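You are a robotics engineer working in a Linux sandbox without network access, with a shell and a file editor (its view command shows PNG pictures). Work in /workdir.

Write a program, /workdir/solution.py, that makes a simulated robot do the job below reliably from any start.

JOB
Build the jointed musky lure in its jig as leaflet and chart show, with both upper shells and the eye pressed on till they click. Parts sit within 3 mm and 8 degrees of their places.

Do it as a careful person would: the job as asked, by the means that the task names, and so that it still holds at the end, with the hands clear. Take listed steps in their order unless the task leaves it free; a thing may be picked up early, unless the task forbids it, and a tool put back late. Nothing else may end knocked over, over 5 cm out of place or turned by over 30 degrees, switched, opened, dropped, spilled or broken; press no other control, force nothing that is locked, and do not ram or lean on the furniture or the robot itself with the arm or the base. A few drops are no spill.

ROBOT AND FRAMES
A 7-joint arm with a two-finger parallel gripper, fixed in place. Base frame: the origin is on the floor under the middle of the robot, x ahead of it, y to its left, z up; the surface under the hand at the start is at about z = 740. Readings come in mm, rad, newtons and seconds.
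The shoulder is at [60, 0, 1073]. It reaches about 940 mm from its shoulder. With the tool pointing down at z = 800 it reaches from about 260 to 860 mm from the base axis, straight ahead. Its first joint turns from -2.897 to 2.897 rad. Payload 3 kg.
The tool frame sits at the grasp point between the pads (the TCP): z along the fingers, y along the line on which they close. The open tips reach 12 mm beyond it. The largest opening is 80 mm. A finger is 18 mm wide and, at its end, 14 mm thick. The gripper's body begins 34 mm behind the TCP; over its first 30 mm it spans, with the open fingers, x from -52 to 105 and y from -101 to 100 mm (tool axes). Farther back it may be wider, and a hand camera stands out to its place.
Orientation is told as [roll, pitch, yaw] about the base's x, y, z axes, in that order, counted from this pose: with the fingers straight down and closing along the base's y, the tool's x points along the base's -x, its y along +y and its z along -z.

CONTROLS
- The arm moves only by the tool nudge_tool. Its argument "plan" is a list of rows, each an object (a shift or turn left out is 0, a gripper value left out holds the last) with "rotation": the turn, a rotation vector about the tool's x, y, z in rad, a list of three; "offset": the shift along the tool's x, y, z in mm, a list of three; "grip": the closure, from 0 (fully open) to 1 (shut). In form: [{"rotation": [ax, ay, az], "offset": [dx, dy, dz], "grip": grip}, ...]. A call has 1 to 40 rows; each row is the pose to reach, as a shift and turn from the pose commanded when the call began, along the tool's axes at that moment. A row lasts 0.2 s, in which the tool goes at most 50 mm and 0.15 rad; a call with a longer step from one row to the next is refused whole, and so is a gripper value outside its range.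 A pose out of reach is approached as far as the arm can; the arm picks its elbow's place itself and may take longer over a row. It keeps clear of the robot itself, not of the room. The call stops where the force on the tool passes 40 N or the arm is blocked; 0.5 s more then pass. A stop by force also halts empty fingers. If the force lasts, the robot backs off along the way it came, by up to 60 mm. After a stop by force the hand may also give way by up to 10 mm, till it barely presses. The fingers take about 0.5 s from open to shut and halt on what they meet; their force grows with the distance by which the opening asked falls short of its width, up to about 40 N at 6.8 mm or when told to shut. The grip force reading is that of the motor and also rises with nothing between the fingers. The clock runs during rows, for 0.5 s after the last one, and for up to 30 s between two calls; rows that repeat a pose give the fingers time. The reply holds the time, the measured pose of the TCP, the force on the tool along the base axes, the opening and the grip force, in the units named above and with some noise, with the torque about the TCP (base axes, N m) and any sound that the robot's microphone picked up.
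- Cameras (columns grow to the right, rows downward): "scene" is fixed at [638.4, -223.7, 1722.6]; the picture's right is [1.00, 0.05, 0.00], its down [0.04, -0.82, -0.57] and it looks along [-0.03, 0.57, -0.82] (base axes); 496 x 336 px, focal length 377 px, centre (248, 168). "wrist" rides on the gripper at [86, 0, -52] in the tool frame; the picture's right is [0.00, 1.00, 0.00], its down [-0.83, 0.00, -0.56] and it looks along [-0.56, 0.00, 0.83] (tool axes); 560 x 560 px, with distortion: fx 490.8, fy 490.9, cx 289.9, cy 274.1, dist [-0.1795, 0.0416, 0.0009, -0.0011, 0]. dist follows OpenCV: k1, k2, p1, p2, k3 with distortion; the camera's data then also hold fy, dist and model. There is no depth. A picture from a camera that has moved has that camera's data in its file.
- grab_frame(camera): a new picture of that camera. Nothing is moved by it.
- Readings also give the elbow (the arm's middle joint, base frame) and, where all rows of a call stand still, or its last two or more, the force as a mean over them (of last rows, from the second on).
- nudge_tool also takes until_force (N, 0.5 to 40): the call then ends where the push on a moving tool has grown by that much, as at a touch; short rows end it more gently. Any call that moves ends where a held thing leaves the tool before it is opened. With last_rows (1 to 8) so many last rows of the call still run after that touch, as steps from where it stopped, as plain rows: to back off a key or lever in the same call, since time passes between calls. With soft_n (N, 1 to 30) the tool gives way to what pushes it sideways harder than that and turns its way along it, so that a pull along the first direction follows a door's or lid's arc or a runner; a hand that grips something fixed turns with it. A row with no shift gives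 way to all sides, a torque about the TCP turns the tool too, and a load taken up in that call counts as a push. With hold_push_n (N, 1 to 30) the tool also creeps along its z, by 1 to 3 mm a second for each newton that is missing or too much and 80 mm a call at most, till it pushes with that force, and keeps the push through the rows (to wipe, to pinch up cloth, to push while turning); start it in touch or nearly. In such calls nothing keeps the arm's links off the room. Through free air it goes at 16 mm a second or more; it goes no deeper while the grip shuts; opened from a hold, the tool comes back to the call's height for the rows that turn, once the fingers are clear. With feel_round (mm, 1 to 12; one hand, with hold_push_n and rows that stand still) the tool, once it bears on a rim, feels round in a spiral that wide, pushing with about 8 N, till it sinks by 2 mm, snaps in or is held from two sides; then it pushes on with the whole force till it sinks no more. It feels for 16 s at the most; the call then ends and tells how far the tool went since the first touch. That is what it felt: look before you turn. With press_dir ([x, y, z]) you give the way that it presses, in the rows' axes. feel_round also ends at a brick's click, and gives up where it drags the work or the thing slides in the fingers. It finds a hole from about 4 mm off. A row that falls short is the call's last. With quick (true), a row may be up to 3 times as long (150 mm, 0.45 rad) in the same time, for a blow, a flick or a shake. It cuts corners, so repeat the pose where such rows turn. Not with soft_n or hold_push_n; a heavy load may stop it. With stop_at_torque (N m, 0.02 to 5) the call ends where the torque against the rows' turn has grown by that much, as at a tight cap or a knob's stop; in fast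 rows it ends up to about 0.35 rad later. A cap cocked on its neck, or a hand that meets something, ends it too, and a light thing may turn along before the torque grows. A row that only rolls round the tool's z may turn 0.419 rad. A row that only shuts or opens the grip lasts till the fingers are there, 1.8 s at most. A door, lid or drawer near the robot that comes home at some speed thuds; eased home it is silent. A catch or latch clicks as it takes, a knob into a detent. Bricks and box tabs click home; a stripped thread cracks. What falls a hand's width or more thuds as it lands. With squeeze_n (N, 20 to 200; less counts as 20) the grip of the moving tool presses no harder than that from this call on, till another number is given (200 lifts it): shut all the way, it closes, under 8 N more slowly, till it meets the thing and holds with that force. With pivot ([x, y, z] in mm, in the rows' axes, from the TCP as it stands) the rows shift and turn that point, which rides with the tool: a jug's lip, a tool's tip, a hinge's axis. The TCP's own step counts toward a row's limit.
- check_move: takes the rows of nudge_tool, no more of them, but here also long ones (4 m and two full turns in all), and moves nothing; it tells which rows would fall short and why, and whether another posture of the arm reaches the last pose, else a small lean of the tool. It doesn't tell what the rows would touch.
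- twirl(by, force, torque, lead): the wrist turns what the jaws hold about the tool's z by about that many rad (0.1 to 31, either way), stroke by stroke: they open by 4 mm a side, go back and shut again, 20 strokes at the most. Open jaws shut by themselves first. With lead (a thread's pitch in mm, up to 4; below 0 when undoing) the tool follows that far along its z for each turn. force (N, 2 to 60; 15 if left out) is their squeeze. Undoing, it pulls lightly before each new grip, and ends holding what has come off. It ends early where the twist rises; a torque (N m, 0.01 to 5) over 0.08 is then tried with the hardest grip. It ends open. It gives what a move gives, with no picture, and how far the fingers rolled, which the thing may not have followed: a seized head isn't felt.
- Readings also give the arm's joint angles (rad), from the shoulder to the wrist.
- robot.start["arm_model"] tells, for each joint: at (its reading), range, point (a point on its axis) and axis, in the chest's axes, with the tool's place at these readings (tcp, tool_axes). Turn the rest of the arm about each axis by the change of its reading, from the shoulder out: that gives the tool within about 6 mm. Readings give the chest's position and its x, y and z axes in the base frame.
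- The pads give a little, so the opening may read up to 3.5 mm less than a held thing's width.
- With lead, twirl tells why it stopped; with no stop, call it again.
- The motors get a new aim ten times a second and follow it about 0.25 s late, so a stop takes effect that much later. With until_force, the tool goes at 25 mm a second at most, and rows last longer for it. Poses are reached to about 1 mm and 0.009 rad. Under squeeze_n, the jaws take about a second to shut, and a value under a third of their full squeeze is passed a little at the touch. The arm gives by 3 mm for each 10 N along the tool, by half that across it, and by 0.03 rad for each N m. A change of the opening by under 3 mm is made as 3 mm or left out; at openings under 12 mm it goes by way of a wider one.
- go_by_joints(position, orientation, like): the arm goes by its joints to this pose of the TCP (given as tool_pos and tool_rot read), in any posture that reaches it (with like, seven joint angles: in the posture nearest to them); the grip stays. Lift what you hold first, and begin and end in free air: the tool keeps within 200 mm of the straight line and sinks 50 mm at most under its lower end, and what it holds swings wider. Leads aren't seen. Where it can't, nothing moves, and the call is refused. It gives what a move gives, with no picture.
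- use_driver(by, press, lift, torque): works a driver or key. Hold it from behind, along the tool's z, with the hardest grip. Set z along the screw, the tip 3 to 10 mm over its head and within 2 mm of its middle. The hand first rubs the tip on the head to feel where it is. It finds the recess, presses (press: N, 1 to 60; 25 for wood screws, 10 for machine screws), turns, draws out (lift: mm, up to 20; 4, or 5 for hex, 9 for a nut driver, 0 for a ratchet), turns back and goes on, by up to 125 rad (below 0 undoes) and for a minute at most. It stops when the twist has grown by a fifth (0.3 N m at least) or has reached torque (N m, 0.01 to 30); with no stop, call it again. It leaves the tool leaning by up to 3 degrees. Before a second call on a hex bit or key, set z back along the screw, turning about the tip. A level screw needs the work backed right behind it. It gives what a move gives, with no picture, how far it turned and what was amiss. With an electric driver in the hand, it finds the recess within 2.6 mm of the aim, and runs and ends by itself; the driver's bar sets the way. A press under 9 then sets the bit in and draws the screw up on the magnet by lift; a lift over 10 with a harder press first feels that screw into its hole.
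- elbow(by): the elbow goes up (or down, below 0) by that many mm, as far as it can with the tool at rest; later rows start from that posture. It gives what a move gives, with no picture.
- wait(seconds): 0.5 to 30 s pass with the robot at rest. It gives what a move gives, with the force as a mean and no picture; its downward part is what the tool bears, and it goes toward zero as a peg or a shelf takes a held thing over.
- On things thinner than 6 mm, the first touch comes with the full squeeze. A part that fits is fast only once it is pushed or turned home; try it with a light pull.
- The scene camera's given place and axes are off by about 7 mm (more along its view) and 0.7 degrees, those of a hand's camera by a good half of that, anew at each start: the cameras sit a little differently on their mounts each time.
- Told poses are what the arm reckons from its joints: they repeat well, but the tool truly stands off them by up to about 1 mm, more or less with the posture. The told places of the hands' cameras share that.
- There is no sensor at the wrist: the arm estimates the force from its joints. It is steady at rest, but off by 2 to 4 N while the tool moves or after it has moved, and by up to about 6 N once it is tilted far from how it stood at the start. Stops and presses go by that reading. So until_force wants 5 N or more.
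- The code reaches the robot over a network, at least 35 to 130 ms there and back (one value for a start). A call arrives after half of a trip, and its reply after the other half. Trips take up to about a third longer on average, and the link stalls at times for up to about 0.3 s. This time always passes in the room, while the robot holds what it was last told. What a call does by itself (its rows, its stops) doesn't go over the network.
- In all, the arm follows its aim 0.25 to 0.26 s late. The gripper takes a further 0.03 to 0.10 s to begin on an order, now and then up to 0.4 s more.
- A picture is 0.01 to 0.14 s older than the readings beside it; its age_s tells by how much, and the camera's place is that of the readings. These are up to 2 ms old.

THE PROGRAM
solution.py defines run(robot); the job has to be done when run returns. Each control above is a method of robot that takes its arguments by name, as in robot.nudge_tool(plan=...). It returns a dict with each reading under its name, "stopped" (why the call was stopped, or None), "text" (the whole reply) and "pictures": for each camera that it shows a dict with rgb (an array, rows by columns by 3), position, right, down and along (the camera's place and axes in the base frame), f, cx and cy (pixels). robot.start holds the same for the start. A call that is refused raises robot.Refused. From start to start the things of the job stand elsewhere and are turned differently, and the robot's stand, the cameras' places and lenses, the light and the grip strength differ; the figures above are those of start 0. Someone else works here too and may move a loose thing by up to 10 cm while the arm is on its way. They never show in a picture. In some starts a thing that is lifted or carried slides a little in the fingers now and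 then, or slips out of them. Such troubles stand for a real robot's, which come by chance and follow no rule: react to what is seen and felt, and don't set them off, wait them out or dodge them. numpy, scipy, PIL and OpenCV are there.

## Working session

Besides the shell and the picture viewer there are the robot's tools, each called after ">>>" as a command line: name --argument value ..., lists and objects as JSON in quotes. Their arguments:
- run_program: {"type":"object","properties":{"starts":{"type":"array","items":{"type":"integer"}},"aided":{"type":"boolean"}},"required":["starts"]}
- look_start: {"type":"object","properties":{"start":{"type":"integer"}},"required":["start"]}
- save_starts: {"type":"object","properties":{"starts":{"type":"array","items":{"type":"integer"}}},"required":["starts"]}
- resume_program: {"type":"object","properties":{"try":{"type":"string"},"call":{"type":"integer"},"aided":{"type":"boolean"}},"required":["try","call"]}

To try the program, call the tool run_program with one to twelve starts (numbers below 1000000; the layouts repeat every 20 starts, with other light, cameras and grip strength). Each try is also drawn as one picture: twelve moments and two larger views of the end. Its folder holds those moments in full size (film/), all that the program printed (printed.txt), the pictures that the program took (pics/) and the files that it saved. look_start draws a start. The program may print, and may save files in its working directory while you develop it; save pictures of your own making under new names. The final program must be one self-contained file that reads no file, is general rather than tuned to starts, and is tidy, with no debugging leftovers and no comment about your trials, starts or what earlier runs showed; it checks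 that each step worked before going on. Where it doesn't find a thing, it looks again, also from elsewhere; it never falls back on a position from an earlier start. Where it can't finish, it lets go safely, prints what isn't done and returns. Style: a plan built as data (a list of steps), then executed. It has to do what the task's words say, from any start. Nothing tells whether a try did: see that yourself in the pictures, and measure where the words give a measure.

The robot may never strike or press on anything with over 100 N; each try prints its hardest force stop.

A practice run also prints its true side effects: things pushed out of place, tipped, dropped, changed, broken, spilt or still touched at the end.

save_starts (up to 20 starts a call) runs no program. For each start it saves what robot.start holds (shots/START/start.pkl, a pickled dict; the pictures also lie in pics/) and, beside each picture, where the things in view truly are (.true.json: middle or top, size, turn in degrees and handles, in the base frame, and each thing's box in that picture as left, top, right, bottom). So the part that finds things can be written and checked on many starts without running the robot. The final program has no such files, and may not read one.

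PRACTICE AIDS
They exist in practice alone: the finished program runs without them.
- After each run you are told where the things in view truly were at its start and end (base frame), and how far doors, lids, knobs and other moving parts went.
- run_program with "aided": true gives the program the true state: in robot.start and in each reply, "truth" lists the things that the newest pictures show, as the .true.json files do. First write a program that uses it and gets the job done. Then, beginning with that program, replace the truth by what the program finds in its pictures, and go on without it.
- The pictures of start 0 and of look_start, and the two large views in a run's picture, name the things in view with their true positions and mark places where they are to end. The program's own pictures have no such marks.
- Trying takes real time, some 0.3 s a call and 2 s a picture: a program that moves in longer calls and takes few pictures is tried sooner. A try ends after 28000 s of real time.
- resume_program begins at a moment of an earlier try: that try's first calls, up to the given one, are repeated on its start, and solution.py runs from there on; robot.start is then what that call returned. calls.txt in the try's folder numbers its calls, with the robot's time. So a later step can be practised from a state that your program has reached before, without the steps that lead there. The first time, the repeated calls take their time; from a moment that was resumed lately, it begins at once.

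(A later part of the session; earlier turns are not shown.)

```bash
cd /workdir && cat build.sh && wc -l src/*.py && ls dev runs
```

```text
#!/bin/sh
# ./build.sh [extra files appended for development]
cat src/[0-9]*.py > dev/sol.py
cat dev/sol.py "$@" > solution.py
   73 src/0_base.py
  122 src/1_shapes.py
  226 src/2_fit.py
  225 src/3_find.py
  129 src/4_arm.py
  161 src/5_room.py
  450 src/6_job.py
 1386 total
dev:
a.png
b.png
base0.py
base1.py
c.png
cal1.py
cal15.pkl
cal2.py
dbg.py
exp1.py
exp2.py
fitlib.py
geo.py
lg.sh
m0.png
m12.png
m18.png
m6.png
mk.py
mont.py
mv.sh
off.py
s0.png
shape1.py
shape2.py
shape3.py
sol.py
stat.py
t.py
t1.py
t10.py
t11.py
t12.py
t13.py
t14.py
t15.py
t16.py
t17.py
t2.py
t3.py
t4.py
t5.py
t6.py
t7.py
t8.py
t9.py

runs:
002_start0
003_start15
004_start15
005_start15
006_start0
006_start1
006_start2
006_start3
006_start4
006_start5
006_start6
006_start7
006_start8
006_start9
007_start15
008_start15
009_start15
010_start12
010_start16
010_start17
010_start3
011_start0
011_start16
011_start17
011_start3
012_start0
012_start1
012_start16
012_start2
```

```bash
cd /workdir && cat src/0_base.py src/1_shapes.py src/2_fit.py
```

```text
"""Builds the jointed musky lure in its jig.

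The hand camera surveys the table and is calibrated on the jig. Every part is
then found by fitting its outline to the pictures, picked, checked in the hand,
set in under force control and checked in its place. Lengths are in mm, angles
in rad; a pose is a 4 x 4 matrix, and a part's origin lies in its underside.
"""
from dataclasses import dataclass, field, replace
from functools import cache
from itertools import combinations
from operator import itemgetter

import cv2
import numpy as np
from scipy.optimize import least_squares
from scipy.spatial import cKDTree
from scipy.spatial.transform import Rotation

TABLE = 740.0
SHOULDER = np.array([60.0, 0.0, 1073.0])
PI = np.pi
ALL_ROUND = np.radians(np.arange(0, 360, 15))
inv = np.linalg.inv
norm = np.linalg.norm


# ---------------------------------------------------------------- poses

def pose(position=(0, 0, 0), turn=(0, 0, 0)):
    T = np.eye(4)
    T[:3, :3] = Rotation.from_rotvec(turn).as_matrix()
    T[:3, 3] = position
    return T


def level(x=0.0, y=0.0, z=0.0, yaw=0.0):
    return pose((x, y, z), (0, 0, yaw))


def apply(T, points):
    return np.asarray(points, float) @ T[:3, :3].T + T[:3, 3]


def raised(T, height):
    return level(z=height) @ T


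def yaw_of(T):
    return np.arctan2(T[1, 0], T[0, 0])


def wrap(angle, around=0.0):
    return (angle - around + PI) % (2 * PI) + around - PI


def apart(A, B):
    """The level distance between two poses."""
    return norm(A[:2, 3] - B[:2, 3])


def joining(A, B):
    """The level pose midway between two, with its x pointing from the first to the second."""
    return level(*(A + B)[:3, 3] / 2, np.arctan2(*(B - A)[1::-1, 3]))


def bearing(point):
    return np.arctan2(point[1] - SHOULDER[1], point[0] - SHOULDER[0])


def polar(azimuth, radius, z):
    return np.array([SHOULDER[0] + radius * np.cos(azimuth), SHOULDER[1] + radius * np.sin(azimuth), z])


# ---------------------------------------------------------------- shapes

@dataclass
class Shape:
    """Convex bodies, whose silhouettes show as edges, and lines that show from above."""
    bodies: list
    lines: list = field(default_factory=list)

    def __add__(self, other):
        return Shape(self.bodies + other.bodies, self.lines + other.lines)

    def at(self, T):
        return Shape([apply(T, b) for b in self.bodies], [apply(T, l) for l in self.lines])


def circle(radius, z, x=0.0, y=0.0, corners=24):
    a = np.linspace(0, 2 * PI, corners + 1)
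    return np.c_[x + radius * np.cos(a), y + radius * np.sin(a), np.full(len(a), z)]


def rectangle(x0, x1, y0, y1, z):
    return np.array([[x0, y0, z], [x1, y0, z], [x1, y1, z], [x0, y1, z], [x0, y0, z]], float)


def box(x0, x1, y0, y1, z0, z1):
    return np.vstack([rectangle(x0, x1, y0, y1, z0), rectangle(x0, x1, y0, y1, z1)])


def turned(profile):
    """A round body from (radius, height) pairs."""
    return np.vstack([circle(r, z) for r, z in profile])


def cylinder(radius, sunk=0.0):
    """A chamfered dowel, 16 high, of which the lowest `sunk` mm are hidden."""
    foot = [(radius, sunk)] if sunk else [(radius - 1.3, 0), (radius, 1.3)]
    top = [(radius, 14.4), (radius - 1.3, 16)]
    return Shape([turned(foot + top)], [circle(*ring) for ring in top])


def wire(x0, x1):
    return Shape([], [np.array([[x0, y, 8.0], [x1, y, 8.0]]) for y in (-0.9, 0.9)])


def hanger(sunk=0.0):
    return cylinder(6, sunk) + HANGER_WIRE


def link(sunk=0.0):
    return cylinder(6, sunk).at(level(-19)) + cylinder(6, sunk).at(level(19)) + wire(-12, 12)


def shell_rim(outline, z, scale=1.0, inset=0.0):
    x, w = np.array(outline, float)
    x = x * (1 - inset / x[-1])
    side = np.c_[x, w * scale, np.full(len(x), z)]
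    return np.vstack([side, side[::-1] * [1, -1, 1], side[:1]])


def shell_body(outline):
    """An upper shell: seam at z = 0, back at z = 18."""
    return np.vstack([shell_rim(outline, *ring) for ring in SHELL_PROFILE])


def lower_shell(outline, pockets):
    body = shell_body(outline) * [1, 1, -1] + [0, 0, SEAM]
    rims = [circle(r, SEAM, x, y) for x, y, r in pockets]
    return Shape([body], [shell_rim(outline, SEAM)] + rims)


def lip():
    def plate(corners):
        return np.array([[x, y, z] for x in (-2, 2) for y, z in corners], float)
    blade = [(-24, 7), (-24, 29), (-17, 36), (3, 36), (10, 29), (10, 7), (3, 0), (-17, 0)]
    tang = [(10, 10), (10, 26), (24, 26), (24, 10)]
    return Shape([plate(blade), plate(tang)], [rectangle(-2, 2, -17, 3, 36), rectangle(-2, 2, 12, 24, 26)])


def jig():
    peg = turned([(3.9, 0), (3.9, 11.2), (2.4, 14)])
    pegs = [(152.3, 0), (-152.3, 0)] + [(x, s * y) for x, y in JIG_PEGS for s in (1, -1)]
    board = Shape([box(*JIG_BOARD, -JIG_HEIGHT, 0)], [rectangle(*JIG_BOARD, 0)])
    return board + Shape([peg + [x, y, 0] for x, y in pegs] + [box(-36.7, -33.3, -14.5, 14.5, 0, 11.5)])


SEAM = 18.0
POCKET_DEPTH = 9.0
JIG_HEIGHT = 12.0
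JIG_BOARD = (-167.15, 167.15, -65.35, 45.45)
JIG_TABS = Shape([box(s * 167, s * 189, -11, 11, -JIG_HEIGHT, -8) for s in (1, -1)])
JIG_PEGS = [(-128.95, 17.7), (-48.15, 24.95), (-8.55, 28.6), (123.0, 22.5)]
SHELL_PROFILE = [(0, 1, 0), (6, 1, 0), (11, 0.975, 0.2), (15, 0.83, 1.8), (17, 0.64, 2.5), (18, 0.35, 3.5)]
HEAD = [[-90, -70, -50, -30, -10, 10, 30, 50, 65, 76, 84, 88, 90],
        [20.7, 23.6, 25.5, 26.6, 27, 26.4, 24.7, 21.6, 17.9, 13.8, 9.3, 5.1, 1.6]]
TAIL = [[-55, -40, -20, 0, 20, 40, 55], [7.3, 12, 15.7, 18.05, 19.5, 20.2, 20.4]]
HEAD_POCKETS = [(-74, 0, 6.5), (-45, 5, 9), (-14, -7, 10.5), (16, -11, 6.5), (70, 0, 6.5)]
TAIL_POCKETS = [(-36, 0, 6.5), (-11, -5, 6.5), (14, -3, 8), (39, 0, 6.5)]
EYE_SEAT = (52.0, 0.0, 18.2)
HANGER_WIRE = wire(7, 21.5) + Shape([], [circle(r, 8, 26.5) for r in (3.4, 5.0)])
SLOTTED_BLOCK = Shape([box(-24, 24, -24, 24, 0, 14)], [rectangle(-24, -3, -24, 24, 14), rectangle(3, 24, -24, 24, 14)])
LIP_IN_BLOCK = level(0, 4.8, 5)

SHAPES = {
    'jig': jig(),
    'tabs': JIG_TABS,
    'lower tail shell': lower_shell(TAIL, TAIL_POCKETS),
    'lower head shell': lower_shell(HEAD, HEAD_POCKETS) + Shape([], [rectangle(44, 49, -8, -21, SEAM)[[3, 0, 1, 2]]]),
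    'upper tail shell': Shape([shell_body(TAIL)]),
    'upper head shell': Shape([shell_body(HEAD)], [circle(9.5, EYE_SEAT[2], *EYE_SEAT[:2])]),
    'joint link': link(),
    'wire hanger': hanger(),
    'barrel': cylinder(6),
    'rattle chamber': cylinder(8.5),
    'small slug': cylinder(7.5),
    'large slug': cylinder(10),
    'glass eye': Shape([turned([(7, 0), (7.5, 0.6), (7.5, 7.5), (6.6, 9.8), (4.6, 11)])], [circle(3.5, 11)]),
    'diving lip': lip(),
    'block': Shape([box(-24, 24, -24, 24, 0, 14)], [rectangle(-24, 24, -24, 24, 14)]),
    'block with lip': SLOTTED_BLOCK.at(inv(LIP_IN_BLOCK)) + lip(),
}


# ---------------------------------------------------------------- pictures and outline fitting

EDGE_CHANNELS = np.array([[1.0, 0.0, 0.15], [-1.0, -0.7, 0.25], [0.0, 0.7, 0.1]], np.float32)


def finger_bodies(opening):
    """Both fingers, as convex bodies in the tool frame."""
    y = opening / 2
    pad = box(-9.5, 9.5, y - 0.5, y + 14.5, -6, 12.5)
    shank = np.vstack([rectangle(-10, 10, y + 6, y + 15, -3), rectangle(-12, 12, y + 6, y + 48, -36)])
    return [body * [1, side, 1] for body in (pad, shank) for side in (1, -1)]


class Rig:
    """The hand camera's pose in the tool frame: as told, and the correction to that."""
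    told = np.eye(4)
    correction = np.eye(4)


def told_camera(picture):
    T = pose(picture['position'])
    T[:3, :3] = Rotation.from_matrix(np.array([picture['right'], picture['down'], picture['along']]).T).as_matrix()
    return T


class View:
    """A picture of the hand camera."""

    def __init__(self, picture, rig, opening):
        self.told, self.rig, self.opening = told_camera(picture), rig, opening
        self.focal = np.array([picture['f'], picture.get('fy', picture['f'])])
        self.centre = np.array([picture['cx'], picture['cy']])
        self.dist = np.array(picture.get('dist', np.zeros(5)), float)
        self.image = cv2.GaussianBlur(picture['rgb'].astype(np.float32), (0, 0), 0.8)
        self.size = np.array(self.image.shape[1::-1])
        self._slopes = {}

    @property
    def camera(self):
        return self.told @ self.rig.correction

    @property
    def tool(self):
        return self.told @ inv(self.rig.told)

    def pixels(self, points):
        """Projects points that are given in the camera's frame."""
        depth = np.maximum(points[..., 2], 5)
        x, y = points[..., 0] / depth, points[..., 1] / depth
        r = np.minimum(x * x + y * y, 1.5)
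        k1, k2, p1, p2 = self.dist[:4]
        gain = 1 + r * (k1 + r * k2)
        return np.stack([x * gain + 2 * p1 * x * y + p2 * (r + 2 * x * x),
                         y * gain + p1 * (r + 2 * y * y) + 2 * p2 * x * y], -1) * self.focal + self.centre

    def project(self, points):
        return self.pixels(apply(inv(self.camera), points))

    def cover(self, bodies=(), margin=3):
        """A mask of the picture without its border, the fingers and the given bodies."""
        mask = np.zeros(self.size[::-1], np.uint8)
        for body in [apply(self.tool, f) for f in finger_bodies(self.opening)] + list(bodies):
            local = apply(inv(self.camera), body)
            if local[:, 2].min() > 5:
                rim = np.vstack(self.along(local, silhouette(local), 25)[:1] + (local,))
                cv2.fillConvexPoly(mask, cv2.convexHull(self.pixels(rim).round().astype(np.int32)), 1)
        mask[[0, -1]] = mask[:, [0, -1]] = 1
        return 1 - cv2.dilate(mask, np.ones((2 * margin + 1,) * 2, np.uint8))

    def along(self, local, order, gap):
        """Evenly spaced points on a chain of vertices, with the chain's direction."""
        chain = local[order]
        flat = chain[:, :2] / np.maximum(chain[:, 2:], 5) * self.focal
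        run = np.r_[0, np.cumsum(norm(np.diff(flat, axis=0), axis=1) + 1e-6)]
        count = int(np.clip(run[-1] / gap, 1, 600))
        at = (np.arange(count) + 0.5) * run[-1] / count
        i = np.searchsorted(run, at) - 1
        step = chain[i + 1] - chain[i]
        return chain[i] + step * ((at - run[i]) / (run[i + 1] - run[i]))[:, None], step

    def outline(self, shape, to_camera, mask, gap):
        """Points and tangents (in the shape's frame) on those edges of a shape that show."""
        chains = []
        for body in shape.bodies:
            local = apply(to_camera, body)
            if local[:, 2].max() > 30:
                chains.append(self.along(local, silhouette(local), gap))
        chains += [self.along(apply(to_camera, line), np.arange(len(line)), gap) for line in shape.lines]
        if not chains:
            return np.zeros((0, 3)), np.zeros((0, 3))
        points, tangents = (np.vstack(c) for c in zip(*chains))
        seen = (points[:, 2] > 30) & (lookup(mask, self.pixels(points), cv2.INTER_NEAREST) > 0)
        tangents = tangents[seen] / (norm(tangents[seen], axis=1, keepdims=True) + 1e-9)
        return apply(inv(to_camera), points[seen]), tangents @ to_camera[:3, :3]

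    def normals(self, points, tangents):
        at = self.pixels(points)
        along = self.pixels(points + 0.1 * tangents) - at
        return at, along[..., ::-1] * [1, -1] / (norm(along, axis=-1, keepdims=True) + 1e-9)

    def contrast(self, at, normal, blur=0.0):
        """How strong an edge crosses the normals at these pixels, whatever the brightness there."""
        if blur not in self._slopes:
            image = cv2.GaussianBlur(self.image, (0, 0), blur) if blur else self.image
            light = cv2.GaussianBlur(self.image.mean(2), (0, 0), 8)[..., None] + 25
            gain = np.hypot(1.2, blur) / 8 / light
            self._slopes[blur] = [cv2.Sobel(image @ EDGE_CHANNELS, -1, *d) * gain for d in ((1, 0), (0, 1))]
        dx, dy = (lookup(s, at) for s in self._slopes[blur])
        return norm(dx * normal[..., :1] + dy * normal[..., 1:], axis=-1)


def lookup(image, at, mode=cv2.INTER_LINEAR):
    """Samples an image at an array of pixels; zero outside."""
    flat = np.clip(at, -9, 9999).reshape(-1, 2).astype(np.float32)
    count = len(flat)
    grid = np.vstack([flat, np.zeros((512 - count % 512, 2), np.float32)]).reshape(-1, 512, 2)
    values = cv2.remap(image, grid, None, mode).reshape((-1,) + image.shape[2:])
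    return values[:count].reshape(at.shape[:-1] + image.shape[2:])


def silhouette(local):
    flat = 1000 * local[:, :2] / np.maximum(local[:, 2:], 5)
    order = cv2.convexHull(flat.astype(np.float32), returnPoints=False).ravel()
    return np.r_[order, order[0]]


def clear_edge(contrast):
    """From 0 for grain to 1 for a plain edge."""
    return contrast ** 2 / (contrast ** 2 + EDGE ** 2)


EDGE = 0.02


def best_of(view, shape, poses, mask, blur=0.0):
    """Scores poses of a shape, which lie near the first, by the edges under its outline."""
    to_camera = inv(view.camera) @ np.asarray(poses)
    points, tangents = view.outline(shape, to_camera[0], mask, 4 + 2 * blur)
    if len(points) < 4:
        return np.zeros(len(poses))
    turn = to_camera[:, :3, :3].transpose(0, 2, 1)
    at, normal = view.normals(points @ turn + to_camera[:, None, :3, 3], tangents @ turn)
    return (clear_edge(view.contrast(at, normal, blur)) * lookup(mask, at, cv2.INTER_NEAREST)).mean(1)


def fit(sights, spread, radii=(4, 2.5, 1.5), gap=3.5):
    """Fits parameters, which start at 0 with the given spread, so that outlines meet edges.

    A sight is a view, its mask, a shape, and a function of parameters and view that
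    gives the shape's pose in the camera's frame. Returns the parameters, the share
    of the outlines that lies on edges, and the number of points.
    """
    spread = np.asarray(spread, float)
    x = np.zeros(len(spread))
    for radius in radii:
        reach = np.arange(-radius - 0.5, radius + 0.6, 0.5)
        matches = []
        for view, mask, shape, to_camera in sights:
            T = to_camera(x, view)
            points, tangents = view.outline(shape, T, mask, gap)
            at, normal = view.normals(apply(T, points), tangents @ T[:3, :3].T)
            side = normal[:, None, ::-1] * [1, -1]
            line = at[:, None] + normal[:, None] * reach[:, None]
            profile = sum(view.contrast(line + k * side, normal[:, None]) for k in (-1, 1)) / 2
            before, here, after = profile[:, :-2], profile[:, 1:-1], profile[:, 2:]
            merit = clear_edge(here) * ((here >= before) & (here > after)) * np.exp(-(reach[1:-1] / radius) ** 2)
            k = np.arange(len(at)), merit.argmax(1)
            shift = reach[1:-1][k[1]] + 0.25 * (before[k] - after[k]) / np.minimum(before[k] - 2 * here[k] + after[k], -1e-9)
            weight = clear_edge(here[k]) * (merit[k] > 0)
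            matches.append((view, points, at + normal * np.clip(shift, -radius, radius)[:, None], normal, weight, to_camera))

        def misses(x):
            return [((v.pixels(apply(f(x, v), p)) - q) * n).sum(1) for v, p, q, n, _, f in matches]

        weight = np.concatenate([m[4] for m in matches])
        scale = max(0.5, radius / 3)
        for _ in range(3):
            miss = np.concatenate(misses(x))
            slope = np.array([np.concatenate(misses(x + d)) - miss for d in np.diag(spread / 100)]).T * 100
            w = weight / (scale ** 2 + miss ** 2) / CORRELATED
            x = x - spread * np.linalg.solve(slope.T * w @ slope + np.eye(len(x)), slope.T @ (w * miss) + x / spread)
    zoom = np.concatenate([v.focal[0] / apply(f(x, v), p)[:, 2] for v, p, *_, f in matches])
    miss = np.concatenate(misses(x)) / np.maximum(1, 0.3 * zoom)
    return x, float(np.mean(weight / (1 + miss ** 4))) if len(miss) else 0.0, len(miss)


CORRELATED = 4.0


def track(views, shape, guess, shift=6.0, turn=0.1, hidden=(), rise=0.01):
    """Finds a level shape near a guessed pose; returns the pose and the fit's quality."""
    masks = [v.cover(hidden) for v in views]
    zoom = max(v.focal[0] / norm(v.camera[:3, 3] - guess[:3, 3]) for v in views)
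    size = max(norm(p[:, :2], axis=1).max() for p in shape.bodies + shape.lines)
    T = guess
    while max(shift, turn * size) * zoom > 3:
        step = max(max(shift, turn * size) / 4, 2 / zoom)
        shifts, turns = (step * steps_within(span / step) for span in (shift, turn * size))
        poses = T @ levels(shifts, shifts, turns / size)
        scores = sum(best_of(v, shape, poses, m, round(step * zoom / 2.5)) for v, m in zip(views, masks))
        T = poses[np.argmax(scores)]
        shift, turn = 0.8 * step, min(turn, 0.8 * step / size)

    def moved(x):
        return T @ level(*x)

    radii = np.array([4, 2.5, 1.5]) * max(1, 0.3 * zoom)
    x, quality, count = fit([(v, m, shape, lambda x, v: inv(v.camera) @ moved(x)) for v, m in zip(views, masks)],
                            [2, 2, rise, 2 / size if turn else 1e-6], radii)
    return moved(x), quality * min(1.0, count / 25)


def steps_within(limit):
    """0, 1, -1, 2, -2 ... up to the limit."""
    return np.array(sorted(range(-int(round(limit)), int(round(limit)) + 1), key=abs), float)


def levels(xs, ys, yaws):
    x, y, yaw = (a.ravel() for a in np.meshgrid(xs, ys, yaws))
    poses = np.tile(np.eye(4), (len(x), 1, 1))
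    poses[:, 0, 0] = poses[:, 1, 1] = np.cos(yaw)
    poses[:, 1, 0], poses[:, 0, 1] = np.sin(yaw), -np.sin(yaw)
    poses[:, 0, 3], poses[:, 1, 3] = x, y
    return poses
```

```bash
cd /workdir && cat src/3_find.py src/4_arm.py
```

```text
# ---------------------------------------------------------------- finding things on the table

FAINT = 0.35          # a fit of less quality than this shows nothing


def chroma(image):
    log = np.log(image + 6)
    return np.stack([log[..., 0] - log[..., 1], log[..., 2] - log[..., 1]], -1)


def table_chroma(views):
    """The commonest colour in the pictures, which is the table's."""
    values = np.vstack([chroma(v.image[::4, ::4])[v.cover()[::4, ::4] > 0] for v in views])
    middle = np.median(values, 0)
    for _ in range(5):
        middle = values[norm(values - middle, axis=1) < 0.12].mean(0)
    return middle


class Chart:
    """The pictures laid flat, at the height of the parts' middles, and sorted by colour."""

    def __init__(self, views, table_colour, cell=1.5):
        self.cell = cell
        corners = np.vstack([self.footprint(v) for v in views])
        self.low = corners.min(0)
        columns, rows = np.ceil((corners.max(0) - self.low) / cell).astype(int)
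        self.grid = np.stack(np.meshgrid(np.arange(columns), np.arange(rows)), -1) * cell + self.low
        total, weight = np.zeros((rows, columns, 3)), np.zeros((rows, columns))
        for view in views:
            local = apply(inv(view.camera), np.dstack([self.grid, np.full(weight.shape, TABLE + 8)]))
            at = view.pixels(local)
            inside = np.minimum(cv2.distanceTransform(view.cover(margin=12), cv2.DIST_L2, 3), 30)
            w = lookup(inside, at) ** 2 * (local[..., 2] > 30) * (300 / norm(local, axis=-1)) ** 10
            total += lookup(view.image, at) * w[..., None]
            weight += w
        self.seen = weight > 0
        self.inner = cv2.erode(self.seen.astype(np.uint8), disc(4))
        self.image = (total / np.maximum(weight, 1e-30)[..., None]).astype(np.float32)
        red, blue = np.moveaxis(chroma(cv2.GaussianBlur(self.image, (0, 0), 0.7)) - table_colour, -1, 0)
        self.red, self.blue = red, blue
        self.warm = self.seen & ((red > 0.24) | (blue < -0.25))
        self.gray = self.seen & ~self.warm & (red + blue > 0.18)
        self.table = self.seen & ~self.warm & ~self.gray

    @staticmethod
    def footprint(view):
        rays = np.array([[x, y, 1] for x in (-0.72, 0, 0.72) for y in (-0.72, 0.72)]) @ view.camera[:3, :3].T
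        eye = view.camera[:3, 3]
        spots = eye[:2] + rays[:, :2] * (eye[2] - TABLE) / np.maximum(-rays[:, 2:], 0.05)
        return np.clip(spots, SHOULDER[:2] - 1100, SHOULDER[:2] + 1100)

    def cells(self, points):
        return (np.asarray(points)[..., :2] - self.low) / self.cell

    def blobs(self, mask, least, most=np.inf, close=0):
        """The connected patches of a mask whose area lies within the limits, as index arrays."""
        mask = mask.astype(np.uint8)
        if close:
            mask = cv2.morphologyEx(mask, cv2.MORPH_CLOSE, np.ones((close, close), np.uint8))
        count, labels, stats, _ = cv2.connectedComponentsWithStats(mask)
        for i in range(1, count):
            left, top, width, height, area = stats[i]
            if least <= area * self.cell ** 2 <= most:
                rows, columns = np.nonzero(labels[top:top + height, left:left + width] == i)
                yield rows + top, columns + left

    def shows(self, thing):
        """The share of a thing that lies well within the pictures."""
        return lookup(self.inner, self.cells(solid([thing])), cv2.INTER_NEAREST).mean()

    def around(self, blob, free, width=9.0):
        """The share of table in what was seen of a patch's surroundings."""
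        pad = int(width / self.cell)
        top, left = max(blob[0].min() - pad, 0), max(blob[1].min() - pad, 0)
        window = np.s_[top:blob[0].max() + pad + 1, left:blob[1].max() + pad + 1]
        return (self.table & free)[window].sum() / max((self.seen & free)[window].sum() - len(blob[0]), 1)

    def shade(self, things, views, margin):
        """The cells behind which these things stand in any of the views."""
        mask = np.zeros(self.seen.shape, np.uint8)
        for thing in things:
            for view in facing(views, thing.pose, 3) or views[:1]:
                eye = view.camera[:3, 3]
                for body in thing.shape.bodies:
                    ray = apply(thing.pose, body) - eye
                    spots = eye + ray * (TABLE + 8 - eye[2]) / np.minimum(ray[:, 2:], -10)
                    cv2.fillConvexPoly(mask, cv2.convexHull(self.cells(spots).round().astype(np.int32)), 1)
        return cv2.dilate(mask, disc(margin / self.cell)) > 0

    def match(self, outline, free, symmetry, count):
        """The places where a footprint covers coloured cells and has table all round it."""
        cell = 3 * self.cell
        signed = np.where(free, self.warm * 1.0 - self.table, 0).astype(np.float32)
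        signed = cv2.resize(signed, None, fx=1 / 3, fy=1 / 3, interpolation=cv2.INTER_AREA)
        half = int(norm(outline[:, :2], axis=1).max() / cell) + 5
        best, best_yaw = np.full(signed.shape, -9.0), np.zeros(signed.shape)
        for yaw in np.linspace(0, symmetry, int(symmetry * half / 2), endpoint=False):
            inside = np.zeros((2 * half + 1,) * 2, np.uint8)
            corners = (apply(level(yaw=yaw), outline)[:, :2] / cell + half) * 16
            cv2.fillConvexPoly(inside, cv2.convexHull(corners.astype(np.int32)), 1, shift=4)
            rim = cv2.dilate(inside, disc(3)) - cv2.dilate(inside, disc(1))
            inside = cv2.erode(inside, disc(1))
            score = cv2.filter2D(signed, -1, inside / inside.sum() - rim / rim.sum(), borderType=cv2.BORDER_CONSTANT)
            best_yaw[score > best] = yaw
            best = np.maximum(best, score)
        for _ in range(count):
            row, column = np.unravel_index(best.argmax(), best.shape)
            if best[row, column] < 1.3:
                return
            yield level(*self.low + cell * np.array([column, row]) + self.cell, TABLE, best_yaw[row, column])
            cv2.circle(best, (int(column), int(row)), int(45 / cell), -9, -1)


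def disc(radius):
    return cv2.getStructuringElement(cv2.MORPH_ELLIPSE, (2 * int(round(radius)) + 1,) * 2)


def facing(views, T, count):
    """Those views, nearest first, that have a place in the picture."""
    shown = [v for v in views if lookup(v.cover(margin=8), v.project([T[:3, 3] + [0, 0, 8]]), cv2.INTER_NEAREST)[0]]
    return sorted(shown, key=lambda v: norm(v.camera[:3, 3] - T[:3, 3]))[:count]


@dataclass(eq=False)
class Thing:
    name: str
    pose: np.ndarray
    quality: float = 1.0

    @property
    def shape(self):
        return SHAPES[self.name]

    @property
    def part(self):
        return 'diving lip' if self.name == 'block with lip' else self.name

    def bodies(self):
        return [apply(self.pose, b) for b in self.shape.bodies]


def gap(a, b):
    """The level distance between two things; about 0 where they overlap."""
    return max(0, cKDTree(solid([a])[:, :2]).query(solid([b])[:, :2])[0].min() - 0.5)


def best_fit(views, guesses, shift, turn, hidden=()):
    """The best of some (name, pose) guesses, as a Thing."""
    views = facing(views, guesses[0][1], 2) or views
    return max((Thing(name, *track(views, SHAPES[name], T, shift, turn, hidden)) for name, T in guesses),
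               key=lambda thing: thing.quality)


def find_jig(chart, views):
    for T in chart.match(rectangle(-168, 168, -56, 56, 0), chart.seen, PI, 1):
        T = T @ level(yaw=PI) if np.cos(yaw_of(T) + PI / 2 - bearing(T[:3, 3])) < 0 else T
        return best_fit(views, [('jig', T @ level(0, 10, JIG_HEIGHT))], 8, 0.05)
    return None


def find_big(chart, views, fixed):
    """The loose shells, and the block with the lip in it."""
    seen, free = [], ~chart.shade(fixed, views, 3)
    for end, outline in (('head', HEAD), ('tail', TAIL)):
        for T in chart.match(shell_rim(outline, 0), free, 2 * PI, 3):
            middle = chart.cells(apply(T, levels(np.linspace(-35, 35, 15), [-8, 0, 8], [0])[:, :3, 3]))
            red, blue = lookup(chart.red, middle), lookup(chart.blue, middle)
            name = f"{'lower' if np.mean((red > 0.2) & (blue > -0.55)) > 0.5 else 'upper'} {end} shell"
            seen.append(best_fit(views, [(name, T), (name, T @ level(yaw=PI))], 8, 0.12))
        free &= ~chart.shade([t for t in seen if t.quality > 0.65], views, 3)
    for T in chart.match(rectangle(-24, 24, -24, 24, 0), free, PI / 2, 3):
        T = best_fit(views, [('block', T)], 8, 0.3).pose
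        guesses = [('block with lip', T @ level(yaw=k * PI / 2) @ LIP_IN_BLOCK) for k in range(4)]
        seen.append(best_fit(views, guesses, 2, 0.03))
    found = []
    for thing in sorted(seen, key=lambda t: -t.quality):
        if thing.quality > 0.5 and chart.shows(thing) > 0.8 and not any(t.name == thing.name or gap(t, thing) < 1 for t in found):
            found.append(thing)
    return found


def find_small(chart, views, big):
    """The standing slugs, rattle, eye and brass barrels."""
    free = ~chart.shade(big, views, 4)
    hidden = [b for thing in big for b in thing.bodies()]
    gray = cv2.morphologyEx((chart.gray & free).astype(np.uint8), cv2.MORPH_OPEN, disc(2))
    found = []
    for mask in (chart.warm & free, gray):
        for blob in chart.blobs(mask, 50, 1100):
            if chart.around(blob, free) < 0.55:
                continue
            red, blue = np.median(chart.red[blob]), np.median(chart.blue[blob])
            if mask is gray:
                names = ['small slug', 'large slug']
            else:
                names = ['rattle chamber'] if red + blue > 0.35 else ['barrel', 'glass eye']
            T = level(*chart.grid[blob].mean(0), TABLE)
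            found.append(best_fit(views, [(name, T) for name in names], 10 if mask is gray else 5, 0, hidden))
    wired = find_wires(views, [t for t in found if t.name == 'barrel' and t.quality > FAINT])
    return wired + [t for t in found if t.name != 'barrel' and t.quality > FAINT and all(gap(t, w) > 1 for w in wired)]


def find_wires(views, barrels):
    """Tells the barrels apart by their wires: the link joins two, and a hanger ends in a ring."""
    def score(shape, poses):
        return np.max([best_of(v, shape, poses, v.cover()) for v in facing(views, poses[0], 2) or views], 0)

    links = []
    for a, b in combinations(barrels, 2):
        if abs(apart(a.pose, b.pose) - 38) < 3:
            T = joining(a.pose, b.pose)
            links.append((score(wire(-11, 11), T @ levels([0], [0, -0.7, 0.7], [0])).max(), T, a, b))
    found = []
    for merit, T, a, b in sorted(links, key=lambda link: -link[0])[:1]:
        if merit > 0.5:
            found.append(best_fit(views, [('joint link', T)], 1, 0.03))
            barrels = [t for t in barrels if t not in (a, b)]
    for barrel in barrels:
        fans = [barrel.pose @ levels([0], [0], yaw + np.radians(2.5) * steps_within(3)) for yaw in ALL_ROUND]
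        T = np.vstack(fans)[np.argmax(np.concatenate([score(HANGER_WIRE, fan) for fan in fans]))]
        found.append(best_fit(views, [('wire hanger', T)], 1, 0.03))
    return found


# ---------------------------------------------------------------- the arm

FINGERS_DOWN = np.diag([-1.0, 1.0, -1.0])
TIP = 12.0                        # how far the fingertips reach beyond the TCP
WRIST_MIDDLE, WRIST_SPAN = 0.72, 2.55   # the hand's yaw, less its bearing, that the last joint allows
STRETCH_LIMIT = 714.0             # from the shoulder to the wrist


class Trouble(Exception):
    """A move or a check went wrong, and the step has to be taken up again."""


def tool_pose(position, yaw, pitch=0.0, roll=0.0):
    """The camera looks along `yaw`; a positive pitch lifts the camera's side of the hand."""
    T = pose(position)
    T[:3, :3] = Rotation.from_euler('xyz', [roll, pitch, yaw]).as_matrix() @ FINGERS_DOWN
    return T


def coordinates(T):
    """Bearing, radius, height, roll, pitch and wrist turn: moves are even in these."""
    roll, pitch, yaw = Rotation.from_matrix(T[:3, :3] @ FINGERS_DOWN).as_euler('xyz')
    azimuth = bearing(T[:3, 3])
    return np.array([azimuth, norm(T[:2, 3] - SHOULDER[:2]), T[2, 3], roll, pitch, wrap(yaw - azimuth, WRIST_MIDDLE)])


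def from_coordinates(c):
    return tool_pose(polar(*c[:3]), c[0] + c[5], c[4], c[3])


def stretch(T):
    to_flange = T[:3, 3] - 207 * T[:3, 2] - SHOULDER
    along = to_flange @ T[:3, 2]
    return np.hypot(along, norm(to_flange - along * T[:3, 2]) - 88)


def strain(T):
    """The cost of a tool pose near the arm's limits; infinite beyond them."""
    if stretch(T) > STRETCH_LIMIT or norm(T[:2, 3]) < 290:
        return np.inf
    twist = abs(coordinates(T)[5] - WRIST_MIDDLE)
    return np.inf if twist > WRIST_SPAN else max(0, stretch(T) - 700) / 10 + 0.2 * twist + max(0, twist - 2.1)


def between(A, B, share):
    turn = Rotation.from_matrix(B[:3, :3] @ A[:3, :3].T).as_rotvec()
    T = pose(turn=share * turn) @ A
    T[:3, 3] = A[:3, 3] + share * (B[:3, 3] - A[:3, 3])
    return T


def angle_between(A, B):
    return Rotation.from_matrix(B[:3, :3] @ A[:3, :3].T).magnitude()


class Arm:
    def __init__(self, robot):
        self.robot, self.rig = robot, Rig()
        self.bias = np.zeros(3)
        self.pairs = []
        self.clicks = 0
        self.take(robot.start)
        self.rig.told = inv(self.tool) @ told_camera(robot.start['pictures']['wrist'])

    def take(self, reply):
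        roll, pitch, yaw = reply['tool_rot']
        self.reply, self.opening = reply, reply['gripper_width']
        self.tool = tool_pose(reply['tool_pos'] + self.bias, yaw, pitch, roll)
        self.clicks += any(word in str(reply.get('heard', '')) for word in ('snap', 'click'))

    def snap(self):
        view = View(self.robot.grab_frame(camera='wrist')['pictures']['wrist'], self.rig, self.opening)
        dbg('    snap', (view.tool - self.tool)[:3, 3].round(1))  #dbg
        self.pairs.append((pose(-self.bias) @ self.tool, view.told))
        self.tool = view.tool
        return view

    def learn_mount(self):
        """Sorts the gap between the tool's readings and the camera's into mount and bias."""
        readings, cameras = (np.array(a) for a in zip(*self.pairs))
        rows = np.concatenate([readings[:, :3, :3], np.tile(np.eye(3), (len(readings), 1, 1))], 2).reshape(-1, 6)
        gaps = (cameras - readings)[:, :3, 3].ravel()
        x = np.linalg.lstsq(np.vstack([rows, 0.2 * np.eye(6)[3:]]), np.r_[gaps, 0, 0, 0], rcond=None)[0]
        self.rig.told = pose(x[:3], Rotation.from_matrix((inv(readings) @ cameras)[:, :3, :3]).mean().as_rotvec())
        self.bias = x[3:]

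    def follow(self, poses, opening=None, **options):
        """Runs through the poses, one a row; False if something stopped the tool."""
        for start in range(0, len(poses), 40):
            plan = [{'offset': T[:3, 3].tolist(), 'rotation': Rotation.from_matrix(T[:3, :3]).as_rotvec().tolist()}
                    for T in inv(self.tool) @ np.array(poses[start:start + 40])]
            if opening is not None:
                plan[0]['grip'] = float(np.clip(1 - opening / 80, 0, 1))
            self.take(self.robot.nudge_tool(plan=plan, **options))
            dbg_move(self, poses[min(start + 39, len(poses) - 1)])  #dbg
            if self.reply['stopped']:
                return False
        return True

    def line(self, *goals, step=15.0, **options):
        """Straight moves from goal to goal, at `step` mm a row."""
        poses = []
        for A, B in zip((self.tool,) + goals, goals):
            count = int(np.ceil(max(norm((B - A)[:3, 3]) / step, angle_between(A, B) / 0.08, 1)))
            poses += [between(A, B, (i + 1) / count) for i in range(count)]
        return self.follow(poses, **options)

    def route(self, way, step, opening=None):
        """Goes through a list of coordinates at an even pace, starting and ending gently."""
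        way = np.array(way)
        change = np.diff(way, axis=0)
        length = norm(np.c_[change[:, 0] * np.maximum(way[1:, 1], way[:-1, 1]), change[:, 1:3]], axis=1)
        turn = norm(np.c_[change[:, 3:5], change[:, 0] + change[:, 5]], axis=1)
        run = np.r_[0, np.cumsum(np.maximum(length / step, turn / min(0.13, step / 220)) + 1e-6)]
        pace = np.r_[0.3, 0.7, np.ones(max(0, int(np.ceil(run[-1] - 1.85)))), 0.6, 0.25, 0, 0]
        at = np.cumsum(pace) / pace.sum() * run[-1]
        return self.follow([from_coordinates(c) for c in np.array([np.interp(at, run, a) for a in way.T]).T], opening)

    def lift_elbow(self):
        """Brings the elbow back up when it has wandered to the side."""
        elbow = np.array(self.reply['elbow'])
        if abs(np.sin(bearing(elbow) - bearing(self.tool[:3, 3]))) * norm((elbow - SHOULDER)[:2]) > 130:
            self.take(self.robot.elbow(by=250))
            dbg('elbow', elbow, self.reply['elbow'], self.reply['joint angles'])  #dbg

    def open(self, opening):
        self.follow([self.tool], opening)
```

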